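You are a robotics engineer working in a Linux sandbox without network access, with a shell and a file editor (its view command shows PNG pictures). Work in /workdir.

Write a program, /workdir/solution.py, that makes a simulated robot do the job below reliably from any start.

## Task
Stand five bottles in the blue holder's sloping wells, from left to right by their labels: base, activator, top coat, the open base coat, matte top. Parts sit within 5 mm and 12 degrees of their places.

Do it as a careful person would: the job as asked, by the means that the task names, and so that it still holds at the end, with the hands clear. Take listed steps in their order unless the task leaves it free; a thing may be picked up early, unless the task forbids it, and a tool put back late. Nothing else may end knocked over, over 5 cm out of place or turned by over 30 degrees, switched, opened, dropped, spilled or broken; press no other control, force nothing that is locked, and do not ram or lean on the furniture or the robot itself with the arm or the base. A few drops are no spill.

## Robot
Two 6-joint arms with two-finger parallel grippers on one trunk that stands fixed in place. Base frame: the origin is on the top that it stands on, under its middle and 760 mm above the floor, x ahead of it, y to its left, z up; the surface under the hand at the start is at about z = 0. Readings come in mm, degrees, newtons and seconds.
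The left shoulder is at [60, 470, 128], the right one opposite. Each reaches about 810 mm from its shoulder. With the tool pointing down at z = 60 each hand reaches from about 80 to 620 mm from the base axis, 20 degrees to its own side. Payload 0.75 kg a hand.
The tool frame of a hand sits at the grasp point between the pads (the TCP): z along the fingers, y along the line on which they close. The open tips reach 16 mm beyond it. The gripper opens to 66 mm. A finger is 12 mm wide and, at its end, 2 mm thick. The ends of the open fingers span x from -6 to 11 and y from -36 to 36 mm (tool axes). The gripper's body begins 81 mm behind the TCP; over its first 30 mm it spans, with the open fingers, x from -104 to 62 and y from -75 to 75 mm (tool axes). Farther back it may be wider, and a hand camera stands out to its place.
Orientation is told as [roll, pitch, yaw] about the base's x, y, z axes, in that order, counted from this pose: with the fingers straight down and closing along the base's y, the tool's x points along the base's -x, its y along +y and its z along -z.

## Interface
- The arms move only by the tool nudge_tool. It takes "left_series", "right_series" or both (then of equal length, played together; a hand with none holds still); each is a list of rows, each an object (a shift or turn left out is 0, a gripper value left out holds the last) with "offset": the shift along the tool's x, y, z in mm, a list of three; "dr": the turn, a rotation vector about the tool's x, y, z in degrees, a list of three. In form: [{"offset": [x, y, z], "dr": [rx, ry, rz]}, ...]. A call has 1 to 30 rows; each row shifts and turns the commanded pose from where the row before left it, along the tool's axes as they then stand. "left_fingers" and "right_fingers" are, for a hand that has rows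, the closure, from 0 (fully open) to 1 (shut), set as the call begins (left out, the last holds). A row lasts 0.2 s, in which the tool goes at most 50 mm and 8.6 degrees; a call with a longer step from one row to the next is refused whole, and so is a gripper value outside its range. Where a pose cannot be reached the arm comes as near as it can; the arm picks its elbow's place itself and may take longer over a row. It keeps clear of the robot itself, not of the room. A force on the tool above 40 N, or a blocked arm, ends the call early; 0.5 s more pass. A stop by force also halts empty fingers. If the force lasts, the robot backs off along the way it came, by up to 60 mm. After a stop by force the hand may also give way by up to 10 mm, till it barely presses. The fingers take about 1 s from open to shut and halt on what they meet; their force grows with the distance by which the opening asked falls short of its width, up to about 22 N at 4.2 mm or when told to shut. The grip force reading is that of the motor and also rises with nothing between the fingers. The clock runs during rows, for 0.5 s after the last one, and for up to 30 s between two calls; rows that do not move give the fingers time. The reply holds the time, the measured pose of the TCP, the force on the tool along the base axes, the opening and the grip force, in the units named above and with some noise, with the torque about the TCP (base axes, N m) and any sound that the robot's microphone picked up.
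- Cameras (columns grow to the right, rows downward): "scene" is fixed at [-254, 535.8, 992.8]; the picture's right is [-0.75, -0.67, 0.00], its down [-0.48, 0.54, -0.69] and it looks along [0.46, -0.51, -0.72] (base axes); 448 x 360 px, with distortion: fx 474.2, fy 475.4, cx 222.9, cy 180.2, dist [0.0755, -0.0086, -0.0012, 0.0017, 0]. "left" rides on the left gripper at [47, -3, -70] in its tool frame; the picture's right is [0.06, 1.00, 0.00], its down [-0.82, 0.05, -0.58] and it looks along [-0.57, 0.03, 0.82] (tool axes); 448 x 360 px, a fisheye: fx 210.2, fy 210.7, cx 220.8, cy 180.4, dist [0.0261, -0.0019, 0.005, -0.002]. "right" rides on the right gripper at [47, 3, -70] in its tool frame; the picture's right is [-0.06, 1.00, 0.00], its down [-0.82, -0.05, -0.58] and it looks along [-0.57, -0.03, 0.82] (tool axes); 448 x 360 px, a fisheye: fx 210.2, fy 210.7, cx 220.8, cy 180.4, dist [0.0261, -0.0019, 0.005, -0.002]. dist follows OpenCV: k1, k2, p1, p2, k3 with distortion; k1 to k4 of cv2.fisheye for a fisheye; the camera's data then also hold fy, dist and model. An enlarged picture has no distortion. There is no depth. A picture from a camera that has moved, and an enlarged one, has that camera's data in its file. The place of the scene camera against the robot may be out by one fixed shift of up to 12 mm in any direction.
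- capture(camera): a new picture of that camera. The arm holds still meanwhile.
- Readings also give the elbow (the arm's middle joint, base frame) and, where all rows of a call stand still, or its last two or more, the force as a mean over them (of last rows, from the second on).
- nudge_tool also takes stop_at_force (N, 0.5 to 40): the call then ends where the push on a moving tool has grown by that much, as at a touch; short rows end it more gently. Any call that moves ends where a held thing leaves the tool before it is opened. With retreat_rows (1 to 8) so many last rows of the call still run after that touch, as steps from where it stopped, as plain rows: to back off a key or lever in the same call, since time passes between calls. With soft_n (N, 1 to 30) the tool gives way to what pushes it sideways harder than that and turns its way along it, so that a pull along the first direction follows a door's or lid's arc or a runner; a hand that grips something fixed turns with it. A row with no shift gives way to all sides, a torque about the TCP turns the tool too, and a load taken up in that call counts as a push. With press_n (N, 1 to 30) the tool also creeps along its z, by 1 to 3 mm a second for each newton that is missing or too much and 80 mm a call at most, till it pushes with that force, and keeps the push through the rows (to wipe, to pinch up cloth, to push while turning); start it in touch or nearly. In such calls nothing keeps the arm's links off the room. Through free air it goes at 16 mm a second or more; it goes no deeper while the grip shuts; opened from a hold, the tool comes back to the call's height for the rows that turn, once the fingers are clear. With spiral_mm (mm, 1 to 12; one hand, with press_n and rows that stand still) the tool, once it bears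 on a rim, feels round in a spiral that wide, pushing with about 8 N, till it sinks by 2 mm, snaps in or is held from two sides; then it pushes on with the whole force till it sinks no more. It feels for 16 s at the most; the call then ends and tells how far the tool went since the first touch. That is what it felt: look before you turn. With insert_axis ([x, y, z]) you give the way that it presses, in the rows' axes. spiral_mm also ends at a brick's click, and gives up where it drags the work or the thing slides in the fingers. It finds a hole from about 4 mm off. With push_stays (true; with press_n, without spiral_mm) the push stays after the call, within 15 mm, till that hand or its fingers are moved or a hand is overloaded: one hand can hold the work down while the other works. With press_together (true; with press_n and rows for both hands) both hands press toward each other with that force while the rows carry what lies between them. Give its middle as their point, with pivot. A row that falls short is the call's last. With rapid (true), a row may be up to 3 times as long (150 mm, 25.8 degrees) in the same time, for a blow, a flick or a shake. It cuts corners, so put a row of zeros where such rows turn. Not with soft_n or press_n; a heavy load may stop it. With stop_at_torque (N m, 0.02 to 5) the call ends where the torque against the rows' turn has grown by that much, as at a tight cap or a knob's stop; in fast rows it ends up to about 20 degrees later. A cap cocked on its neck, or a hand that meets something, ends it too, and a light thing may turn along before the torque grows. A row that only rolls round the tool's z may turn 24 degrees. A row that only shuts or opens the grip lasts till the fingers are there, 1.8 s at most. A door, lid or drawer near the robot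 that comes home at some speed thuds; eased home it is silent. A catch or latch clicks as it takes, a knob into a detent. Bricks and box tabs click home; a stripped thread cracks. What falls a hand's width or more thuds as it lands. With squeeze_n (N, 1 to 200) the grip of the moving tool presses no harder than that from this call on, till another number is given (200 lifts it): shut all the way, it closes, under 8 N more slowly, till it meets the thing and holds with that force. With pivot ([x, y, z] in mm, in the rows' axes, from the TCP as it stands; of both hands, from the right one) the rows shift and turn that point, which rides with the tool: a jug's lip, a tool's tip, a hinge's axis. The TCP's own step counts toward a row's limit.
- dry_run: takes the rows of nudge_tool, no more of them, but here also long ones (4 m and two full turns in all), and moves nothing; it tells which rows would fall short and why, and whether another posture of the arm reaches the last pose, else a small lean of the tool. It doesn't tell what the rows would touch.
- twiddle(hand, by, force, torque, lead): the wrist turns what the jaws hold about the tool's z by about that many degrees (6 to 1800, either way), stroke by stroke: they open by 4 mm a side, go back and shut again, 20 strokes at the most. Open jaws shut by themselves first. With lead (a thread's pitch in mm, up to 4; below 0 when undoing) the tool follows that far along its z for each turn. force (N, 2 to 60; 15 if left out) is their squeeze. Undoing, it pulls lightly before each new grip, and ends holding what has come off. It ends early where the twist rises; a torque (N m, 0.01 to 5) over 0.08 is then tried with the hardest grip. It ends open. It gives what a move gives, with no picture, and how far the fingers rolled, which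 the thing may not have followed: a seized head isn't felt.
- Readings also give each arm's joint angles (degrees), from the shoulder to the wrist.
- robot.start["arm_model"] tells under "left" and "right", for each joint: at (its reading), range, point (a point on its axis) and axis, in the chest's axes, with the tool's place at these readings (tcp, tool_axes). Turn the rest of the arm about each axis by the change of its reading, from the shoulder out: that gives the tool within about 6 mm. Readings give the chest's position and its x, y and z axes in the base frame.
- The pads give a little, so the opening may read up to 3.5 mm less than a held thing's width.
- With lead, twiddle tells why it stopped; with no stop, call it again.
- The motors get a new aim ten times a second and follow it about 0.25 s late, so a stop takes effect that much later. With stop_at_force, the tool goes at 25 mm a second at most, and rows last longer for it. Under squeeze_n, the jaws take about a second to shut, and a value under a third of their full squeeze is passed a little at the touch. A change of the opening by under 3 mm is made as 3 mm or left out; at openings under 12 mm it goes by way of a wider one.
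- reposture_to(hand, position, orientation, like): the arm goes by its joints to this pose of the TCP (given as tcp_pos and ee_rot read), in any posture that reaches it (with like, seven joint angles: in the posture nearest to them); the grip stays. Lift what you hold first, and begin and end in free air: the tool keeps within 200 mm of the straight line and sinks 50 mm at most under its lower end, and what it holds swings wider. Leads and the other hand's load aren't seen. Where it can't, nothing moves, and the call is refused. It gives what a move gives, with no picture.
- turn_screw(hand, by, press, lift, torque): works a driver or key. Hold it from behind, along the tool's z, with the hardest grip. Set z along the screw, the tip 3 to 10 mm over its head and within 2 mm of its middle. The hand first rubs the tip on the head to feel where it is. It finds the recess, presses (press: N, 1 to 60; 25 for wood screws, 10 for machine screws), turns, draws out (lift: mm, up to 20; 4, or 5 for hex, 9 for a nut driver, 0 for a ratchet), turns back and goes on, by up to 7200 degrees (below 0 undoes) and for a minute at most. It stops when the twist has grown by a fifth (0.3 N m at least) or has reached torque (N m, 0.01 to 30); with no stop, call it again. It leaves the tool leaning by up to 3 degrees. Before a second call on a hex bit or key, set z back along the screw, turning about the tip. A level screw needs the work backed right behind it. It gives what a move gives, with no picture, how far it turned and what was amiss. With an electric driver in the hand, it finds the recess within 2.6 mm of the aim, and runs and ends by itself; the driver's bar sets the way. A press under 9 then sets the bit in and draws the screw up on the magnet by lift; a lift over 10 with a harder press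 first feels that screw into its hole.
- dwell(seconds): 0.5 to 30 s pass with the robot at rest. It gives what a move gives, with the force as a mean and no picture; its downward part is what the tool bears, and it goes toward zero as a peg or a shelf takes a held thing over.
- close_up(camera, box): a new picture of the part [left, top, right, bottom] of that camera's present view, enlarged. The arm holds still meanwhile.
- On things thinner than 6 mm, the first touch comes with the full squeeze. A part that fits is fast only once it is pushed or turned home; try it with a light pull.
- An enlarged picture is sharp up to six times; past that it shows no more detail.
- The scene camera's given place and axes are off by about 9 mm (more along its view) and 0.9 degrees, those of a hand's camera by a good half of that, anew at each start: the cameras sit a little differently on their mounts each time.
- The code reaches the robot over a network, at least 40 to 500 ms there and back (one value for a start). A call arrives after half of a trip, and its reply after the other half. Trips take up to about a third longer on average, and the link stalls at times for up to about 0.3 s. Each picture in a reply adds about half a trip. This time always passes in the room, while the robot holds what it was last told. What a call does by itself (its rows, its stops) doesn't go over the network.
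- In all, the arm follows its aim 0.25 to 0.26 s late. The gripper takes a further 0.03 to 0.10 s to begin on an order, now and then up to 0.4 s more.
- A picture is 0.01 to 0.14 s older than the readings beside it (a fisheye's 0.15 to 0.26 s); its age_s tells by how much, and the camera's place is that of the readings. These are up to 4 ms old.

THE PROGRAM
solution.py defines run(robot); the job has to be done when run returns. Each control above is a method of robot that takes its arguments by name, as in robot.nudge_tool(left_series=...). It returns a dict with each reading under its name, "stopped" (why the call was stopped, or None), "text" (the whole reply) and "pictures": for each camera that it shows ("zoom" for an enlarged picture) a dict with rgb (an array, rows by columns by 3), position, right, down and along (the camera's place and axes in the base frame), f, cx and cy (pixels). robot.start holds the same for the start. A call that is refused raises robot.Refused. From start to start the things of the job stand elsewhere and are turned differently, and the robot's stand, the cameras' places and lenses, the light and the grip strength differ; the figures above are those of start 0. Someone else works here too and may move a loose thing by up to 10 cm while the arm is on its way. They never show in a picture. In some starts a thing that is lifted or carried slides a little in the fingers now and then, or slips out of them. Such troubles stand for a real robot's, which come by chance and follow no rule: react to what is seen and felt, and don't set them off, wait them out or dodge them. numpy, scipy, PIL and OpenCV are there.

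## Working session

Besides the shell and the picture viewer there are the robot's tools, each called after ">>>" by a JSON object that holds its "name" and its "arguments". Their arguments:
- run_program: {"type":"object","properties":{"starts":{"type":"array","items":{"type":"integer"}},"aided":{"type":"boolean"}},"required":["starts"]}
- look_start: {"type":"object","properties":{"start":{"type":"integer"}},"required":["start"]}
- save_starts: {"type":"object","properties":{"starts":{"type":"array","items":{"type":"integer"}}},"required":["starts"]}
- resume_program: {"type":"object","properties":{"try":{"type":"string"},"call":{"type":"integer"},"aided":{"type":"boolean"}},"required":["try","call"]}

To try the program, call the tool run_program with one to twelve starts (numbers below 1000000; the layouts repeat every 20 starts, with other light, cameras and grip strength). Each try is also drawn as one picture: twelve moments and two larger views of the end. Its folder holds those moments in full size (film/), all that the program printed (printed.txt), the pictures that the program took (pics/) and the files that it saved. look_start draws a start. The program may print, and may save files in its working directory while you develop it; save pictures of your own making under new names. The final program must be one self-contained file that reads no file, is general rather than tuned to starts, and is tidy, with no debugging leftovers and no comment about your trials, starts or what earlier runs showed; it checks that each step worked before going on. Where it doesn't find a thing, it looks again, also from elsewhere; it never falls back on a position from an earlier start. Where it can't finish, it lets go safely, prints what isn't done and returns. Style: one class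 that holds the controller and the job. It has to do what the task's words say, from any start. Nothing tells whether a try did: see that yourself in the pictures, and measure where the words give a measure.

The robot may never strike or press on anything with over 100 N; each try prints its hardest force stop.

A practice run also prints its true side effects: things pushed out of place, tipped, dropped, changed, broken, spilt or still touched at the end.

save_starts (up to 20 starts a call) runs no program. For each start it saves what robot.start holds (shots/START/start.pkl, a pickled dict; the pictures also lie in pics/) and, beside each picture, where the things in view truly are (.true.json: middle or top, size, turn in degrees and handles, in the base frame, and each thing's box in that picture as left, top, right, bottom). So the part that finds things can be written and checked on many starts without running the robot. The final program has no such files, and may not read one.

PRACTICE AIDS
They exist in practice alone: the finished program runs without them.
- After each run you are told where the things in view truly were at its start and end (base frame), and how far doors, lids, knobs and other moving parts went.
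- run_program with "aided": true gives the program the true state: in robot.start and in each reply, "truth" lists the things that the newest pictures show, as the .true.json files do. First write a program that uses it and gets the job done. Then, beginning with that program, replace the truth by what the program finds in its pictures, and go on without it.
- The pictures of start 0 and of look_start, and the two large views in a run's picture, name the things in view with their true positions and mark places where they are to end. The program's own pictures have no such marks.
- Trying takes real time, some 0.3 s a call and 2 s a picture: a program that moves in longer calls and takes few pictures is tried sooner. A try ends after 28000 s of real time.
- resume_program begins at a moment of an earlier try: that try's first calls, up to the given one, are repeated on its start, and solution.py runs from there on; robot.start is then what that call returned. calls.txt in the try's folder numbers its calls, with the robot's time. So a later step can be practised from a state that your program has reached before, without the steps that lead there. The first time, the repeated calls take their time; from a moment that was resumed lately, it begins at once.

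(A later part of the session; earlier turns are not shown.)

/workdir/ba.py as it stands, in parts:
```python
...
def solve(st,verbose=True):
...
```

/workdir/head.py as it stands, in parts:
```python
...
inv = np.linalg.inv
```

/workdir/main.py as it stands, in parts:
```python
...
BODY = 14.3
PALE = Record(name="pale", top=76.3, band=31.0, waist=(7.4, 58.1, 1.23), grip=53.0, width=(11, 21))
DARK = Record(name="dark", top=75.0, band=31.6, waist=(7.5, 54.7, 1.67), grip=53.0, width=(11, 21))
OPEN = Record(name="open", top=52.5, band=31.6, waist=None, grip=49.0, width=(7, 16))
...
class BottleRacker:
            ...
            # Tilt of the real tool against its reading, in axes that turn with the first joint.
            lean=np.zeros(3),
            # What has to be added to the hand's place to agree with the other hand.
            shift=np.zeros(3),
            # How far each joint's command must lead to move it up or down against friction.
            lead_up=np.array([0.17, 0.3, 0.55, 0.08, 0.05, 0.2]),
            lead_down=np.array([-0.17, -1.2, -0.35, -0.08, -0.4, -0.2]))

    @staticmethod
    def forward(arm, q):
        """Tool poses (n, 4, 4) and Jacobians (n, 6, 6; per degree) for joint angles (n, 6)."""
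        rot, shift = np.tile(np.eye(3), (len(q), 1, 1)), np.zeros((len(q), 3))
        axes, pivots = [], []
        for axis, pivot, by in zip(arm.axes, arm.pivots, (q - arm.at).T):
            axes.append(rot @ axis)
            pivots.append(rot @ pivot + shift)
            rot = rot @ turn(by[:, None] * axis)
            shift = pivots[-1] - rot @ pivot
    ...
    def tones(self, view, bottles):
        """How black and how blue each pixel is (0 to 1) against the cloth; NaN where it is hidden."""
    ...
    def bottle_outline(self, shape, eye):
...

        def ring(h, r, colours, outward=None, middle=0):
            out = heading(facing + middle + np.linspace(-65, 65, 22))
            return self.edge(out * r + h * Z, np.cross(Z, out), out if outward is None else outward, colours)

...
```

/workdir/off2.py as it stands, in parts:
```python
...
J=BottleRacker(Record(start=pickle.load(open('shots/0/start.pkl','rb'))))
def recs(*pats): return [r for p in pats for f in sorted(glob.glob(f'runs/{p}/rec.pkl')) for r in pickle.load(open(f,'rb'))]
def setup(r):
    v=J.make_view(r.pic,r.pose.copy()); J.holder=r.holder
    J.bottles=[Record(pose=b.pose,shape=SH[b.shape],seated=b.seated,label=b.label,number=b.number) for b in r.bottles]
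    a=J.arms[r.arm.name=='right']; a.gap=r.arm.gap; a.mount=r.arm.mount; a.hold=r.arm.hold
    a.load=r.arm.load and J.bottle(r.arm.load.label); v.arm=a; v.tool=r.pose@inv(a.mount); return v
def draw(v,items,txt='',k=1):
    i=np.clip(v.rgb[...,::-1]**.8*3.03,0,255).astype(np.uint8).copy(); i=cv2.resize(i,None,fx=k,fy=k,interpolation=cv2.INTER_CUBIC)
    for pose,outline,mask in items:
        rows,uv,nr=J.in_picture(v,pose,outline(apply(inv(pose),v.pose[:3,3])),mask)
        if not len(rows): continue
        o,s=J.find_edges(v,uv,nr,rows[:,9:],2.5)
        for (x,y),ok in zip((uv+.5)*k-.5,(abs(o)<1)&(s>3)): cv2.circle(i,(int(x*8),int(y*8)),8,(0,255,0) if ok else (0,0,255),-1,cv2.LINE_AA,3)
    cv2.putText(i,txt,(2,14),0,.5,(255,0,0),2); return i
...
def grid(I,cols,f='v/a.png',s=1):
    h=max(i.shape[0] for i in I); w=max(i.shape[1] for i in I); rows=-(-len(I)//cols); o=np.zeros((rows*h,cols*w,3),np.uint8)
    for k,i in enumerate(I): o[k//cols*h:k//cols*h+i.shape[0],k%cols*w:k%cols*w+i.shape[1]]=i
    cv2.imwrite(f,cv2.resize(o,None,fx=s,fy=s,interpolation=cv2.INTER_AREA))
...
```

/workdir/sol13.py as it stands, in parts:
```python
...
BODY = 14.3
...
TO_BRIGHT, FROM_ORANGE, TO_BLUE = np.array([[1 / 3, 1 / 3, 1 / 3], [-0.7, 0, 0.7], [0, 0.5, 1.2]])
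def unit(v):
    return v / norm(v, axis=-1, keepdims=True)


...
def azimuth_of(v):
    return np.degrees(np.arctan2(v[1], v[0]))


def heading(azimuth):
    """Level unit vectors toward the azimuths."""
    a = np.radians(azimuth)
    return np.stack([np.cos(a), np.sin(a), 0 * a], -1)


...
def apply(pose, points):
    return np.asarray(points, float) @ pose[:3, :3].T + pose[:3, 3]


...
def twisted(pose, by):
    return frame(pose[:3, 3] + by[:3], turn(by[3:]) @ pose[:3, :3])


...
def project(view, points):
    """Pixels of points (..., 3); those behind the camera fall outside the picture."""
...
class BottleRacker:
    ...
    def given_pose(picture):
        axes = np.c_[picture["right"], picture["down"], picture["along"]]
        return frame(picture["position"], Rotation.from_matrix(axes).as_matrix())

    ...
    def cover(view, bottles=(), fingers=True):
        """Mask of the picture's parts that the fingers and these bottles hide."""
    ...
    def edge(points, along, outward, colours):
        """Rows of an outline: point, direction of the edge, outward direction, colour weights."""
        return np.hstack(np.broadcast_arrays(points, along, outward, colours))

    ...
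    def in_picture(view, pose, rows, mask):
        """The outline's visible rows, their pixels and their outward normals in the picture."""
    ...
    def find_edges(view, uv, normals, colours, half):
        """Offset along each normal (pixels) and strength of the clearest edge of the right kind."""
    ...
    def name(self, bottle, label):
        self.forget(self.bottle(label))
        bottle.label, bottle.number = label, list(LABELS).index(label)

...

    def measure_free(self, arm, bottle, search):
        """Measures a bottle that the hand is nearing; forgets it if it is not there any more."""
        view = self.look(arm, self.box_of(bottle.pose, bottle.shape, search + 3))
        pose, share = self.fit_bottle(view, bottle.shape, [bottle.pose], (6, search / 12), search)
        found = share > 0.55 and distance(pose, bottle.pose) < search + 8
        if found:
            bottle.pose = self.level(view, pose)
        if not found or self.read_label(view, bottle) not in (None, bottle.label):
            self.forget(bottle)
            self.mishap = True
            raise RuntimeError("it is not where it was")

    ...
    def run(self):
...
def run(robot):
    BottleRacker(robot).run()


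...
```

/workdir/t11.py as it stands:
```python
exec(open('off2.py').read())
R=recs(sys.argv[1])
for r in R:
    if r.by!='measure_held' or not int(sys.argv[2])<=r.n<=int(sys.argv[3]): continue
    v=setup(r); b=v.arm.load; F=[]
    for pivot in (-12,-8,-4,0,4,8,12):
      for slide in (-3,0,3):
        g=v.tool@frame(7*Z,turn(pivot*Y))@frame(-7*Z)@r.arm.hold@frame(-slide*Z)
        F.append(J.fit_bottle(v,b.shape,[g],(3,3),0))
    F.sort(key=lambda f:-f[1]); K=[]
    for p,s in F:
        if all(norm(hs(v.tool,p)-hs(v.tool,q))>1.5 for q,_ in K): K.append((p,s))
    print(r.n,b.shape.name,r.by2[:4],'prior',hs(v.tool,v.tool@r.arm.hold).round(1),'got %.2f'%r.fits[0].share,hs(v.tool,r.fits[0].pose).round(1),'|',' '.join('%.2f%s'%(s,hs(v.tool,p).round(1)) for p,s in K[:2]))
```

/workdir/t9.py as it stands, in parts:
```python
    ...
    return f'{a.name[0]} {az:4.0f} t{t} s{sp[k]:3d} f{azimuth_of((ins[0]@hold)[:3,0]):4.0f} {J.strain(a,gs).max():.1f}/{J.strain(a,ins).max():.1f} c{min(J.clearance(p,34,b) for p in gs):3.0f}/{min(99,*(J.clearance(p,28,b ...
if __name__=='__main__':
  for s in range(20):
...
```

View /workdir/v/a.png

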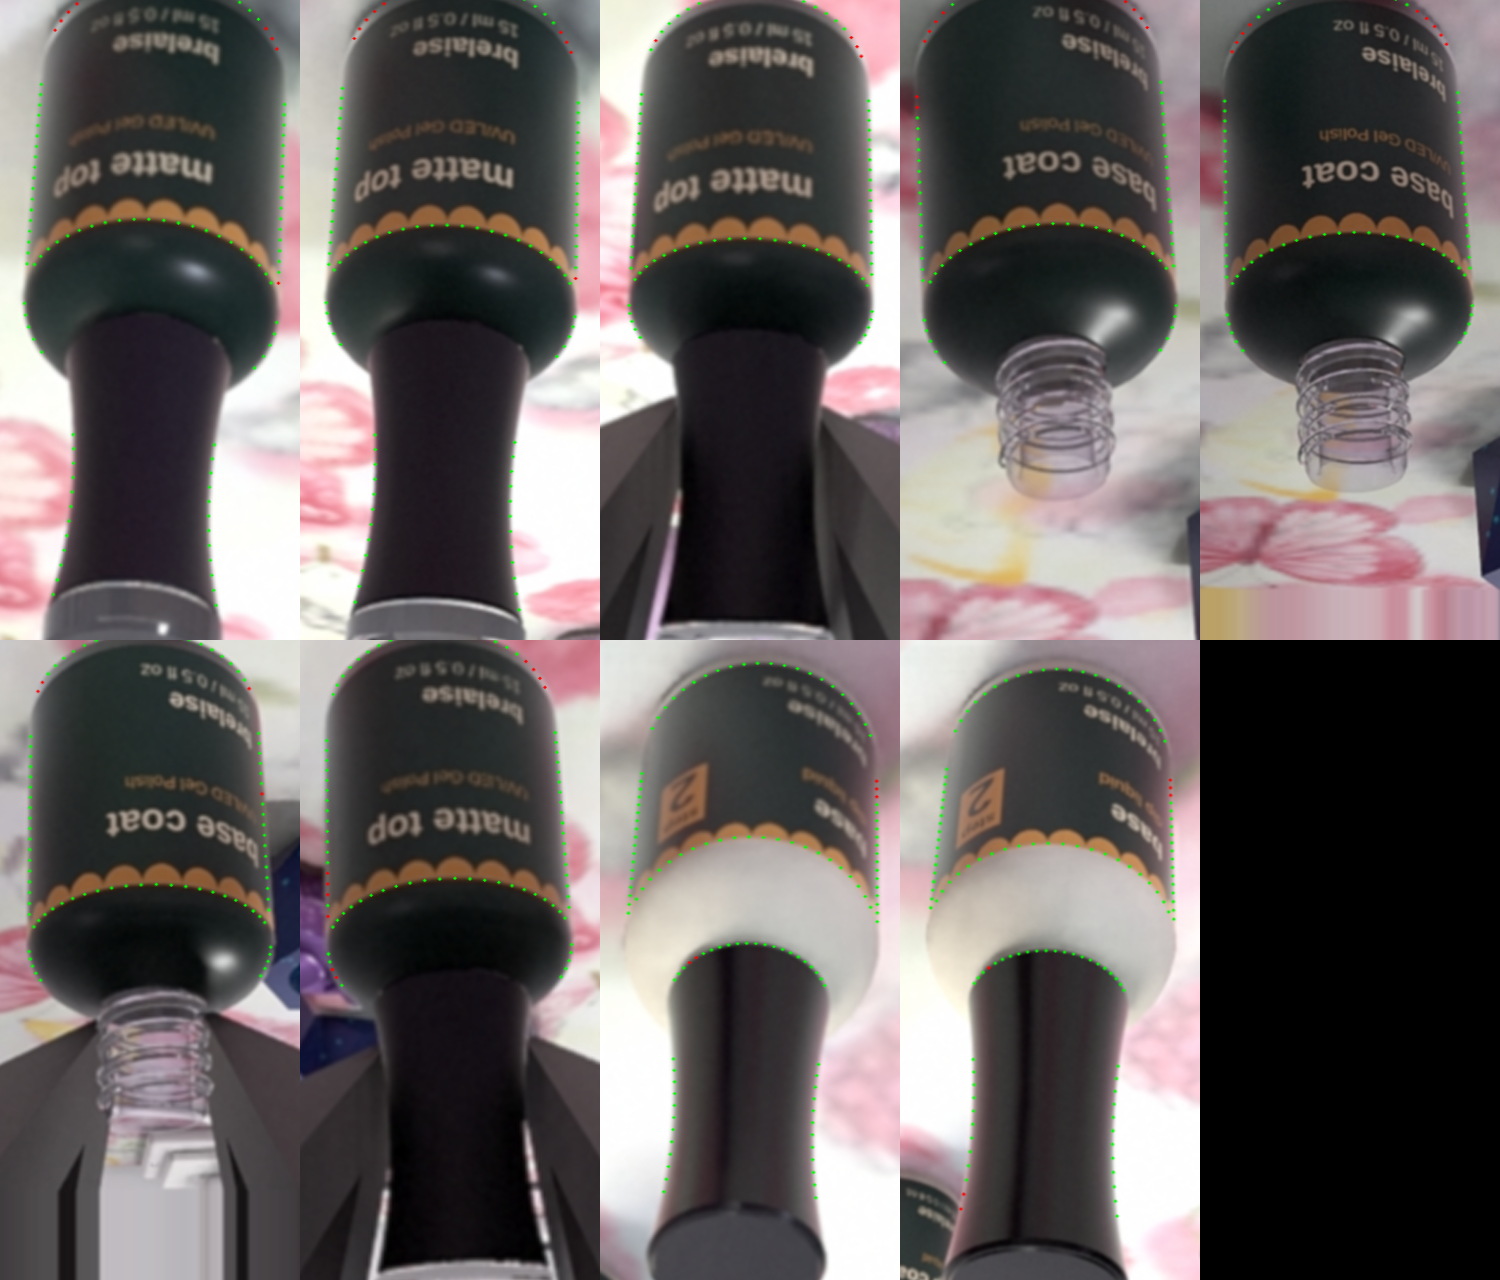

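```bash
cd /workdir && cat > t14.py <<'E'
exec(open('off2.py').read())
TH=dict(pband=31.0,pfoot=2.0,cb_h=40.4,cb_r=9.0,top_h=76.3,top_r=8.8,pw0=7.4,pw1=58.1,pw2=1.23,
 dband=31.6,df_h=.8,df_r=14.0,sh_h=32.1,sh_b=3.5,sh_c=3.5,cr_h=70.3,cr_r=9.3,dw0=7.5,dw1=54.7,dw2=1.67,nk_h=38.0,nk_r=6.0,pbr=14.3,dbr=14.3,pfr=14.3)
FIX=['top_h','dband']
def outline(T,name,eye):
    facing=azimuth_of(eye)
    def flanks(h,r,slope):
        half=np.degrees(np.arccos(np.clip((r+slope*(eye[2]-h))/norm(eye[:2]),-1,1)))
        return [J.edge(o*r[:,None]+h[:,None]*Z,o*slope[:,None]+Z,o,TO_BRIGHT) for o in (heading(facing+half),heading(facing-half))]
    def ring(h,r,c,outward=None,middle=0,w=65):
        o=heading(facing+middle+np.linspace(-w,w,22)); return J.edge(o*r+h*Z,np.cross(Z,o),o if outward is None else outward,c)
    p=name=='pale'; h=np.linspace(4,28,18)
    rows=flanks(h,BODY+0*h,0*h)+[ring(T['pband' if p else 'dband'],T['pbr' if p else 'dbr'],FROM_ORANGE,Z)]; tags=['fl']*36+['band']*22
    if name!='open':
        a,b,c=[T[('pw' if p else 'dw')+k] for k in '012']; h=np.linspace(48,68,12); rows+=flanks(h,a+c*((h-b)/15)**2,2*c*(h-b)/225); tags+=['cap']*24
    if p:
        far=eye[2]>76.3
        rows+=[ring(T['pfoot'],T['pfr'],TO_BRIGHT,-Z),ring(T['cb_h'],T['cb_r'],TO_BRIGHT,-Z),ring(T['top_h'],T['top_r'],TO_BRIGHT,None if far else Z,180*far)]; tags+=['foot']*22+['cb']*22+['top']*22
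    else:
        a=np.radians(np.linspace(5,45,7)); rows+=flanks(T['sh_h']+T['sh_b']*np.sin(a),BODY-T['sh_c']*(1-np.cos(a)),-np.tan(a)*T['sh_c']/T['sh_b'])
        rows+=[ring(T['df_h'],T['df_r'],TO_BRIGHT,-Z,w=50)]; tags+=['sh']*14+['foot']*22
        rows+=[ring(T['cr_h'],T['cr_r'],TO_BRIGHT,Z) if name=='dark' else ring(T['nk_h'],T['nk_r'],TO_BRIGHT,Z,w=55)]; tags+=['up']*22
    return np.vstack(rows),np.array(tags)
if __name__=='__main__':
  V=[]; g=-1
  for r in recs('013*'):
    if r.by=='measure_free' or (r.by=='measure_held' and r.by2=='pick'):
        v=setup(r); v.mask=J.cover(v); v.name=r.fits[0].shape; v.p=r.fits[0].pose; v.r=r
        if not V or V[-1].r.by=='measure_held': g+=1
        v.g=g; v.R0=J.given_pose(r.pic)[:3,:3]; V.append(v)
  print(len(V),g+1); keys=[k for k in TH if k not in FIX]
  # start: refit
  for it,half in enumerate([6,5,4,3,3,2.5,2.5,2.5,2.5,2.5,2.5,2.5]):
    H=np.eye(len(keys))*4; B=np.zeros(len(keys)); S=[]; stat={}
    for v in V:
        eye=apply(inv(v.p),v.pose[:3,3]); rows,tags=outline(TH,v.name,eye)
        rows_=np.c_[rows,np.arange(len(rows))]; rr,uv,nr=J.in_picture(v,v.p,rows_,v.mask); idx=rr[:,-1].astype(int)
        o,s=J.find_edges(v,uv,nr,rr[:,9:12],half); pts=apply(v.p,rr[:,:3])
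        mv=[np.broadcast_to(a,pts.shape) for a in np.eye(3)]+[np.cross(a,pts-v.p[:3,3])*np.pi/180 for a in np.eye(3)]
        A=np.stack([((project(v,pts+.01*m)-uv)*nr).sum(1)*100 for m in mv],1)
        C=np.stack([((project(v,apply(v.p,outline({**TH,k:TH[k]+.01},v.name,eye)[0][idx,:3]))-uv)*nr).sum(1)*100 for k in keys],1)
        w=np.minimum(s/15,1)/(1+(o/(half/3))**2)
        Haa=A.T*w@A+np.diag([.01]*3+[.3]*3); Hac=A.T*w@C; ba=A.T*w@o
        H+=C.T*w@C-Hac.T@inv(Haa)@Hac; B+=C.T*w@o-Hac.T@inv(Haa)@ba; S.append((Haa,Hac,ba))
        for t in set(tags[idx]): m=tags[idx]==t; stat.setdefault((v.name,t),[]).append(np.mean((abs(o[m])<1)&(s[m]>3)))
    d=np.linalg.solve(H,B)
    for k,x in zip(keys,d): TH[k]+=x
    for v,(Haa,Hac,ba) in zip(V,S): v.p=twisted(v.p,np.linalg.solve(Haa,ba-Hac@d))
    if it in(0,3,7,11): print({k:round(float(x),2) for k,x in TH.items()})
  print({k:round(float(x),2) for k,x in zip(keys,np.sqrt(np.diag(inv(H))))})
  print({f'{k[0]}.{k[1]}':round(float(np.mean(x)),2) for k,x in sorted(stat.items())})
  for gg in range(g+1):
    W=[v for v in V if v.g==gg]; ax=[v.R0@v.pose[:3,:3].T@v.p[:3,2] for v in W]; f=unit(W[0].R0[:,2]*[1,1,0])
    old=[v.R0@v.pose[:3,:3].T@v.r.fits[0].pose[:3,2] for v in W]
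    print(W[0].r.run[-3:],W[0].r.arm.name[0],W[0].name,'new',np.degrees([a@f for a in ax]).round(1),'old',np.degrees([a@f for a in old]).round(1))
  pickle.dump(TH,open('th.pkl','wb'))
E
time python3 t14.py
```

```text
148 28
{'pband': 31.18, 'pfoot': 2.49, 'cb_h': 40.12, 'cb_r': 8.6, 'top_h': 76.3, 'top_r': 8.89, 'pw0': 7.36, 'pw1': 58.5, 'pw2': 1.16, 'dband': 31.6, 'df_h': 0.54, 'df_r': 13.87, 'sh_h': 31.05, 'sh_b': 4.39, 'sh_c': 3.04, 'cr_h': 69.66, 'cr_r': 9.21, 'dw0': 7.35, 'dw1': 54.6, 'dw2': 1.7, 'nk_h': 38.53, 'nk_r': 5.86, 'pbr': 14.23, 'dbr': 14.36, 'pfr': 14.34}
{'pband': 31.11, 'pfoot': 2.51, 'cb_h': 39.78, 'cb_r': 8.23, 'top_h': 76.3, 'top_r': 8.94, 'pw0': 7.36, 'pw1': 58.56, 'pw2': 1.18, 'dband': 31.6, 'df_h': 1.05, 'df_r': 14.22, 'sh_h': 30.63, 'sh_b': 4.57, 'sh_c': 2.78, 'cr_h': 69.56, 'cr_r': 9.28, 'dw0': 7.31, 'dw1': 54.64, 'dw2': 1.72, 'nk_h': 39.1, 'nk_r': 6.09, 'pbr': 14.2, 'dbr': 14.36, 'pfr': 14.32}
{'pband': 31.11, 'pfoot': 2.49, 'cb_h': 39.7, 'cb_r': 8.13, 'top_h': 76.3, 'top_r': 8.92, 'pw0': 7.36, 'pw1': 58.55, 'pw2': 1.18, 'dband': 31.6, 'df_h': 1.5, 'df_r': 14.59, 'sh_h': 30.44, 'sh_b': 4.76, 'sh_c': 2.61, 'cr_h': 69.54, 'cr_r': 9.28, 'dw0': 7.31, 'dw1': 54.61, 'dw2': 1.71, 'nk_h': 39.45, 'nk_r': 6.38, 'pbr': 14.21, 'dbr': 14.36, 'pfr': 14.32}
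{'pband': 31.11, 'pfoot': 2.47, 'cb_h': 39.68, 'cb_r': 8.11, 'top_h': 76.3, 'top_r': 8.91, 'pw0': 7.36, 'pw1': 58.53, 'pw2': 1.17, 'dband': 31.6, 'df_h': 1.53, 'df_r': 14.61, 'sh_h': 30.39, 'sh_b': 4.84, 'sh_c': 2.53, 'cr_h': 69.55, 'cr_r': 9.28, 'dw0': 7.31, 'dw1': 54.62, 'dw2': 1.72, 'nk_h': 39.63, 'nk_r': 6.52, 'pbr': 14.21, 'dbr': 14.36, 'pfr': 14.33}
{'pband': 0.08, 'pfoot': 0.05, 'cb_h': 0.07, 'cb_r': 0.04, 'top_r': 0.1, 'pw0': 0.01, 'pw1': 0.12, 'pw2': 0.05, 'df_h': 0.07, 'df_r': 0.04, 'sh_h': 0.14, 'sh_b': 0.31, 'sh_c': 0.41, 'cr_h': 0.03, 'cr_r': 0.05, 'dw0': 0.01, 'dw1': 0.11, 'dw2': 0.04, 'nk_h': 0.06, 'nk_r': 0.08, 'pbr': 0.03, 'dbr': 0.02, 'pfr': 0.03}
{'dark.band': 1.0, 'dark.cap': 0.84, 'dark.fl': 0.94, 'dark.foot': 0.78, 'dark.sh': 0.9, 'dark.up': 0.96, 'open.band': 1.0, 'open.fl': 0.91, 'open.foot': 0.82, 'open.sh': 0.79, 'open.up': 0.48, 'pale.band': 1.0, 'pale.cap': 0.88, 'pale.cb': 0.86, 'pale.fl': 0.93, 'pale.foot': 1.0, 'pale.top': 0.75}
301 l pale new [3.  2.7 2.6 3.3 3.3] old [2.5 2.5 2.4 2.9 3. ]
301 l pale new [2.5 2.3 3.  2.4 2.7] old [2.1 2.1 2.5 2.4 2.4]
301 l pale new [2.3 2.  3.1 2.6 2.7] old [1.8 1.8 2.3 2.4 2.4]
301 r pale new [2.4 2.5 1.3 1.3 1.1] old [1.8 2.3 2.1 2.  1.4]
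301 r pale new [0.7 0.3 0.3 1.  1.7] old [0.2 0.1 0.4 0.7 1.3]
301 r open new [0.7 0.3 0.2 0.3 1. ] old [0.7 0.6 0.5 0.5 1.3]
301 r dark new [0.5 0.3 0.3 0.3 0.7] old [0.7 0.6 0.5 0.5 1.2]
301 r dark new [-3.3 -4.1 -3.9 -3.7 -3.7 -0.9] old [-2.7 -2.9 -3.  -3.  -3.  -0.6]
307 l pale new [-2.7 -2.7 -2.6 -2.6 -2.8] old [-2.8 -2.9 -2.9 -2.9 -3.1]
307 l pale new [-2.2 -2.6 -1.5 -2.6 -2.4] old [-2.6 -2.7 -2.  -1.8 -2.6]
307 l pale new [-2.3 -2.4 -1.6 -2.  -1.8] old [-2.7 -2.6 -2.2 -2.2 -2. ]
307 l open new [-2.5 -2.8 -2.8 -2.8 -2.3] old [-2.6 -2.6 -2.6 -2.6 -2.3]
307 l dark new [-2.5 -2.6 -2.6 -2.7 -2.1] old [-2.3 -2.3 -2.3 -2.3 -1.3]
307 l dark new [-2.2 -2.3 -2.2 -2.3 -2. ] old [-2.1 -2.1 -2.  -2.  -1.1]
307 l dark new [-2.6 -3.1 -3.6 -5.5 -3. ] old [-2.4 -2.6 -2.7 -2.7 -2.8]
307 r dark new [-3.3 -4.  -3.9 -3.9  0. ] old [-2.7 -2.8 -2.8 -2.8  0.5]
307 l dark new [-2.1 -2.2 -2.4 -2.4 -1.8] old [-1.9 -1.9 -2.  -2.  -0.9]
310 l pale new [2.2 2.2 3.1 2.3 1.9 2.5 2.5] old [1.6 2.3 2.6 2.2 2.2 2.3 2.1]
310 r pale new [-0.8 -0.6  0.3 -0.  -0.1 -0.4 -0.9] old [-1.2 -0.9 -0.3 -0.1 -0.3 -0.6 -1.1]
310 r pale new [-1.1 -1.1 -1.2 -0.5 -0.7 -0.5] old [-1.5 -1.4 -1.4 -1.  -0.9 -0.8]
310 r open new [-4.  -4.  -4.1 -4.  -1.3] old [-3.5 -3.8 -4.  -3.9 -1.1]
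310 r open new [-3.9 -4.  -4.1 -4.1 -1.5] old [-3.4 -3.7 -3.8 -3.9 -1.3]
310 r dark new [-1.8 -1.7 -1.6 -1.6 -1.5] old [-1.5 -1.4 -1.3 -1.2 -0.9]
310 r dark new [-2.1 -2.1 -4.4 -4.2 -1.9] old [-1.5 -1.7 -1.8 -1.9 -1.5]
310 r dark new [-2.  -2.2 -4.3 -4.3 -1.9] old [-1.6 -1.7 -1.8 -1.7 -1.5]
310 r dark new [-1.7 -4.2 -4.2 -4.2 -1.7] old [-1.6 -3.1 -3.5 -3.7 -0.8]
310 r dark new [-2.  -2.1 -4.3 -4.2 -4.2 -4.3 -1.8] old [-1.6 -1.6 -1.7 -1.8 -1.8 -1.8 -1.3]
310 r dark new [-1.9 -4.2 -4.3 -4.3 -1.8] old [-1.6 -3.  -3.  -3.  -1.3]
real	0m20.496s
user	0m19.876s
sys	0m0.714s
```

```bash
cd /workdir && sed -e 's/rows+=\[ring(T\[.df_h.\],T\[.df_r.\],TO_BRIGHT,-Z,w=50)\]; tags+=\[.sh.\]\*14+\[.foot.\]\*22/tags+=["sh"]*14/' -e "s/FIX=\['top_h','dband'\]/FIX=['top_h','dband','df_h','df_r','sh_c']/" -e "s/nk_h=38.0,nk_r=6.0/nk_h=39.6,nk_r=6.4/; s/sh_h=32.1,sh_b=3.5,sh_c=3.5/sh_h=30.6,sh_b=5,sh_c=3/" t14.py > t15.py; python3 t15.py | grep -v pale.new | tail -22
```

```text
{'pband': 31.11, 'pfoot': 2.51, 'cb_h': 39.78, 'cb_r': 8.23, 'top_h': 76.3, 'top_r': 8.94, 'pw0': 7.36, 'pw1': 58.56, 'pw2': 1.18, 'dband': 31.6, 'df_h': 0.8, 'df_r': 14.0, 'sh_h': 31.01, 'sh_b': 4.34, 'sh_c': 3.0, 'cr_h': 69.61, 'cr_r': 9.18, 'dw0': 7.34, 'dw1': 54.7, 'dw2': 1.71, 'nk_h': 39.67, 'nk_r': 6.43, 'pbr': 14.2, 'dbr': 14.33, 'pfr': 14.32}
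{'pband': 31.11, 'pfoot': 2.49, 'cb_h': 39.7, 'cb_r': 8.13, 'top_h': 76.3, 'top_r': 8.92, 'pw0': 7.36, 'pw1': 58.55, 'pw2': 1.18, 'dband': 31.6, 'df_h': 0.8, 'df_r': 14.0, 'sh_h': 30.99, 'sh_b': 4.36, 'sh_c': 3.0, 'cr_h': 69.59, 'cr_r': 9.17, 'dw0': 7.35, 'dw1': 54.65, 'dw2': 1.69, 'nk_h': 39.64, 'nk_r': 6.34, 'pbr': 14.21, 'dbr': 14.33, 'pfr': 14.32}
{'pband': 31.11, 'pfoot': 2.47, 'cb_h': 39.68, 'cb_r': 8.11, 'top_h': 76.3, 'top_r': 8.91, 'pw0': 7.36, 'pw1': 58.53, 'pw2': 1.17, 'dband': 31.6, 'df_h': 0.8, 'df_r': 14.0, 'sh_h': 30.98, 'sh_b': 4.36, 'sh_c': 3.0, 'cr_h': 69.59, 'cr_r': 9.16, 'dw0': 7.36, 'dw1': 54.64, 'dw2': 1.69, 'nk_h': 39.58, 'nk_r': 6.23, 'pbr': 14.21, 'dbr': 14.33, 'pfr': 14.33}
{'pband': 0.08, 'pfoot': 0.05, 'cb_h': 0.07, 'cb_r': 0.04, 'top_r': 0.1, 'pw0': 0.01, 'pw1': 0.12, 'pw2': 0.05, 'sh_h': 0.1, 'sh_b': 0.14, 'cr_h': 0.03, 'cr_r': 0.05, 'dw0': 0.01, 'dw1': 0.11, 'dw2': 0.04, 'nk_h': 0.06, 'nk_r': 0.08, 'pbr': 0.03, 'dbr': 0.02, 'pfr': 0.03}
{'dark.band': 1.0, 'dark.cap': 0.83, 'dark.fl': 0.95, 'dark.sh': 0.96, 'dark.up': 0.98, 'open.band': 1.0, 'open.fl': 0.95, 'open.sh': 0.93, 'open.up': 0.5, 'pale.band': 1.0, 'pale.cap': 0.88, 'pale.cb': 0.86, 'pale.fl': 0.93, 'pale.foot': 1.0, 'pale.top': 0.75}
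301 r open new [-0.7 -0.6 -0.4 -0.4  0.8] old [0.7 0.6 0.5 0.5 1.3]
301 r dark new [-0.1 -0.1 -0.1  0.   0.9] old [0.7 0.6 0.5 0.5 1.2]
301 r dark new [-1.6 -1.8 -1.8 -1.5 -1.5 -1.5] old [-2.7 -2.9 -3.  -3.  -3.  -0.6]
307 l open new [-3.8 -3.6 -3.5 -3.4 -1.4] old [-2.6 -2.6 -2.6 -2.6 -2.3]
307 l dark new [-3.1 -2.9 -2.8 -3.  -2.7] old [-2.3 -2.3 -2.3 -2.3 -1.3]
307 l dark new [-2.8 -2.8 -2.3 -2.3 -2.8] old [-2.1 -2.1 -2.  -2.  -1.1]
307 l dark new [-3.5 -3.9 -4.2 -4.5 -3.2] old [-2.4 -2.6 -2.7 -2.7 -2.8]
307 r dark new [-1.9 -2.3 -2.4 -2.2 -1. ] old [-2.7 -2.8 -2.8 -2.8  0.5]
307 l dark new [-2.8 -2.7 -2.7 -2.6 -1.6] old [-1.9 -1.9 -2.  -2.  -0.9]
310 r open new [-3.2 -2.5 -2.3 -2.2 -1.1] old [-3.5 -3.8 -4.  -3.9 -1.1]
310 r open new [-3.3 -2.4 -2.1 -2.  -1.6] old [-3.4 -3.7 -3.8 -3.9 -1.3]
310 r dark new [-2.5 -2.1 -1.8 -1.8 -1.1] old [-1.5 -1.4 -1.3 -1.2 -0.9]
310 r dark new [-2.6 -2.8 -3.  -2.9 -2. ] old [-1.5 -1.7 -1.8 -1.9 -1.5]
310 r dark new [-2.7 -2.8 -2.6 -2.7 -1.8] old [-1.6 -1.7 -1.8 -1.7 -1.5]
310 r dark new [-2.4 -2.1 -1.9 -1.9 -2.3] old [-1.6 -3.1 -3.5 -3.7 -0.8]
310 r dark new [-2.6 -2.8 -2.8 -2.9 -2.7 -2.7 -1.8] old [-1.6 -1.6 -1.7 -1.8 -1.8 -1.8 -1.3]
310 r dark new [-2.5 -2.5 -2.4 -2.5 -1.6] old [-1.6 -3.  -3.  -3.  -1.3]
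```

```bash
cd /workdir && python3 - <<'E'
s=open('main.py').read()
def rep(a,b,n=1):
    global s
    assert s.count(a)==n,(a,s.count(a))
    s=s.replace(a,b)
rep('''PALE = Record(name="pale", top=76.3, band=31.0, waist=(7.4, 58.1, 1.23), grip=53.0, width=(11, 21))
DARK = Record(name="dark", top=75.0, band=31.6, waist=(7.5, 54.7, 1.67), grip=53.0, width=(11, 21))''','''PALE = Record(name="pale", top=76.3, band=31.15, waist=(7.36, 58.5, 1.17), grip=53.0, width=(11, 21))
DARK = Record(name="dark", top=75.0, band=31.6, waist=(7.36, 54.6, 1.7), grip=53.0, width=(11, 21))''')
a=s.index("        def ring(h, r, colours, outward=None, middle=0):"); b=s.index("    @staticmethod\n    def in_picture")
s=s[:a]+'''        def ring(h, r, way, colours=TO_BRIGHT):
            """The near half of a ring, its edge rising up (1) or down (-1); way 0: the far half."""
            out = heading(facing + 180 * (way == 0) + np.linspace(-62, 62, 22))
            return self.edge(out * r + h * Z, np.cross(Z, out), way * Z if way else out, colours)

        h = np.linspace(4, 28, 18)
        rows = flanks(h, BODY + 0 * h, 0 * h) + [ring(shape.band, BODY, 1, FROM_ORANGE)]
        if shape.waist:
            (narrowest, level, flare), h = shape.waist, np.linspace(48, 68, 12)
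            rows += flanks(h, narrowest + flare * ((h - level) / 15) ** 2, 2 * flare * (h - level) / 225)
        if shape is PALE:
            rows += [ring(2.45, BODY, -1), ring(39.7, 8.1, -1), ring(shape.top, 8.9, int(eye[2] < shape.top))]
        else:
            a = np.radians(np.linspace(5, 45, 7))
            rows += flanks(31 + 4.36 * np.sin(a), BODY - 3 + 3 * np.cos(a), -0.69 * np.tan(a))
            rows.append(ring(69.6, 9.15, 1) if shape is DARK else ring(39.6, 6.3, 1))
        return np.vstack(rows)

'''+s[b:]
open('main.py','w').write(s)
E
python3 t11.py 013_start301 140 160 | cut -c1-200;python3 t11.py 013_start307 250 264| cut -c1-200; python3 t11.py 013_start307 86 95| cut -c1-200;  python3 t11.py 013_start310 190 199| cut -c1-200
cat > t16.py <<'E'
exec(open('off2.py').read())
I=[]
for r in recs('013_start310'):
    if r.by=='sight_holder' and r.pic.get('model')=='fisheye' and r.n<262 and r.n not in (7,16):
        v=setup(r); blue=J.tones(v,[b for b in J.bottles if not b.seated])[1]
        i=draw(v,[],str(r.n)); I+=[i,np.uint8(np.dstack([np.nan_to_num(blue,nan=.3)*255]*3))]
grid(I[:12],4,s=.85)
E
python3 t16.py
```

```text
143 pale pick prior [47.9 -0.1 -4.3  0.1 56.6] got 0.70 [47.5 -0.5 -4.  -0.2 55.4] | 0.98[47.2 -0.5 -2.9 -0.3 54.9] 0.81[45.2 -0.3 -2.4 -0.1 54.8]
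146 pale brin prior [47.5 -0.5 -4.  -0.2 55.4] got 0.57 [48.  -0.6 -4.9 -0.3 55.9] | 0.84[47.2 -0.5 -2.8 -0.3 54.9] 0.68[41.1 -0.4 -2.  -0.1 54.9]
148 pale inse prior [48.  -0.6 -4.9 -0.3 55.9] got 0.72 [47.6 -0.7 -4.2 -0.4 55.5] | 0.97[47.1 -0.6 -2.7 -0.4 54.9] 0.69[41.7  0.  -1.8  0.3 54.8]
150 pale inse prior [47.6 -0.7 -4.2 -0.4 55.5] got 0.72 [47.7 -0.7 -4.4 -0.4 55.6] | 0.94[47.  -0.6 -2.7 -0.4 54.9] 0.82[44.5 -0.6 -2.1 -0.4 54.7]
152 pale inse prior [47.7 -0.7 -4.4 -0.4 55.6] got 0.63 [47.7 -0.6 -4.5 -0.4 55.7] | 0.86[47.2 -0.6 -2.8 -0.4 54.9] 0.77[42.1 -0.5 -1.8 -0.4 54.7]
154 pale inse prior [47.7 -0.6 -4.5 -0.4 55.7] got 0.62 [47.8 -0.6 -4.7 -0.4 55.8] | 0.86[46.9 -0.6 -2.7 -0.4 54.9] 0.85[41.4 -0.5 -1.9 -0.3 54.8]
156 pale inse prior [47.8 -0.6 -4.7 -0.4 55.8] got 0.51 [47.8 -0.6 -5.3 -0.3 56.2] | 0.90[42.3 -0.7 -1.9 -0.5 54.8] 0.86[40.2 -0.4 -2.1 -0.1 55.1]
158 pale inse prior [39.  -0.4 -1.7 -0.1 55.2] got 0.82 [39.1 -0.4 -1.7 -0.1 55.2] | 0.91[41.7 -0.4 -1.9 -0.2 54.9] 0.87[39.9 -0.3 -2.1 -0.1 55.1]
251 dark pick prior [42.   0.2 -3.   0.  57.3] got 0.96 [41.9  1.1 -2.9  0.8 56.9] | 1.00[40.6  1.1 -2.1  0.8 56.6] 1.00[42.1  1.1 -2.8  0.8 56.8]
254 dark brin prior [41.9  1.1 -2.9  0.8 56.9] got 0.78 [40.6  1.1 -2.7  0.8 57. ] | 0.95[41.8  1.  -2.7  0.7 56.8] 0.91[39.9  1.  -1.9  0.7 56.5]
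256 dark inse prior [40.6  1.1 -2.7  0.8 57. ] got 0.79 [39.7  1.1 -1.6  0.8 56.3] | 1.00[40.4  1.1 -2.1  0.8 56.6] 1.00[41.8  1.1 -2.7  0.8 56.8]
258 dark inse prior [39.7  1.1 -1.6  0.8 56.3] got 0.84 [39.4  1.2 -1.1  0.8 55.9] | 1.00[40.4  1.1 -2.2  0.8 56.7] 0.98[42.2  1.2 -2.8  0.8 56.8]
260 dark inse prior [39.4  1.2 -1.1  0.8 55.9] got 0.72 [39.3  1.2 -1.2  0.8 56. ] | 0.90[40.2  1.1 -2.   0.8 56.6] 0.89[41.5  1.2 -2.6  0.9 56.8]
262 dark inse prior [39.3  1.2 -1.2  0.8 56. ] got 0.59 [39.4  1.2 -1.4  0.8 56.2] | 0.82[39.3  1.  -1.6  0.7 56.4] 0.80[40.7  1.1 -2.2  0.8 56.6]
264 dark inse prior [30.2  0.8  3.6  0.6 52.8] got 0.52 [30.4  0.8  3.8  0.6 52.8] | 0.78[39.6  0.7 -1.8  0.5 56.5] 0.73[37.5  0.6 -0.8  0.4 56. ]
86 pale pick prior [42.4  0.  -3.6  0.7 57. ] got 0.85 [41.6  1.4 -2.5  1.  55.7] | 0.96[41.7  1.4 -2.2  1.  55.7] 0.83[44.1  1.2 -2.9  0.8 55.9]
89 pale brin prior [41.6  1.4 -2.5  1.  55.7] got 0.69 [41.4  1.4 -2.4  1.  55.8] | 0.80[41.6  1.3 -2.2  1.  55.7] 0.74[37.1  1.2 -2.4  0.8 56.4]
91 pale inse prior [41.4  1.4 -2.4  1.  55.8] got 0.85 [41.3  1.3 -2.3  0.9 55.7] | 0.95[41.5  1.3 -2.1  0.9 55.6] 0.72[33.7  1.5  2.5  0.9 53. ]
93 pale inse prior [41.3  1.3 -2.3  0.9 55.7] got 0.85 [41.2  1.3 -2.2  0.9 55.7] | 0.95[41.5  1.2 -2.   0.9 55.7] 0.84[39.9  1.1 -2.1  0.7 55.9]
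95 pale inse prior [41.2  1.3 -2.2  0.9 55.7] got 0.75 [41.2  1.3 -2.2  0.8 55.7] | 0.87[41.5  1.2 -2.   0.8 55.7] 0.80[39.1  1.  -2.2  0.6 56. ]
190 open pick prior [35.9 -0.4 -4.3 -1.8 53.5] got 0.87 [38.5 -0.2 -6.7 -0.  54.7] | 0.85[36.9  0.  -5.6  0.  54.2] 0.84[39.  -0.2 -6.7 -0.1 54.7]
193 open brin prior [38.5 -0.2 -6.7 -0.  54.7] got 0.62 [37.2 -0.4 -6.9 -0.  55.3] | 0.65[36.3 -0.3 -5.6 -0.2 54.3] 0.60[28.8  2.7 -4.5  1.8 55. ]
195 open inse prior [37.2 -0.4 -6.9 -0.  55.3] got 0.84 [38.3 -0.2 -6.3 -0.1 54.5] | 0.96[38.1 -0.1 -6.  -0.  54.3] 0.58[26.9 -0.2 -4.4 -0.6 55.4]
197 open inse prior [38.3 -0.2 -6.3 -0.1 54.5] got 0.73 [38.1 -0.4 -6.6 -0.1 54.8] | 0.91[36.8 -0.2 -5.6 -0.  54.2] 0.84[38.2 -0.1 -6.1 -0.  54.3]
199 open inse prior [38.1 -0.4 -6.6 -0.1 54.8] got 0.71 [38.  -0.5 -6.7 -0.2 54.8] | 0.85[36.5 -0.3 -5.7 -0.1 54.4] 0.80[38.2 -0.  -6.1  0.  54.3]
```

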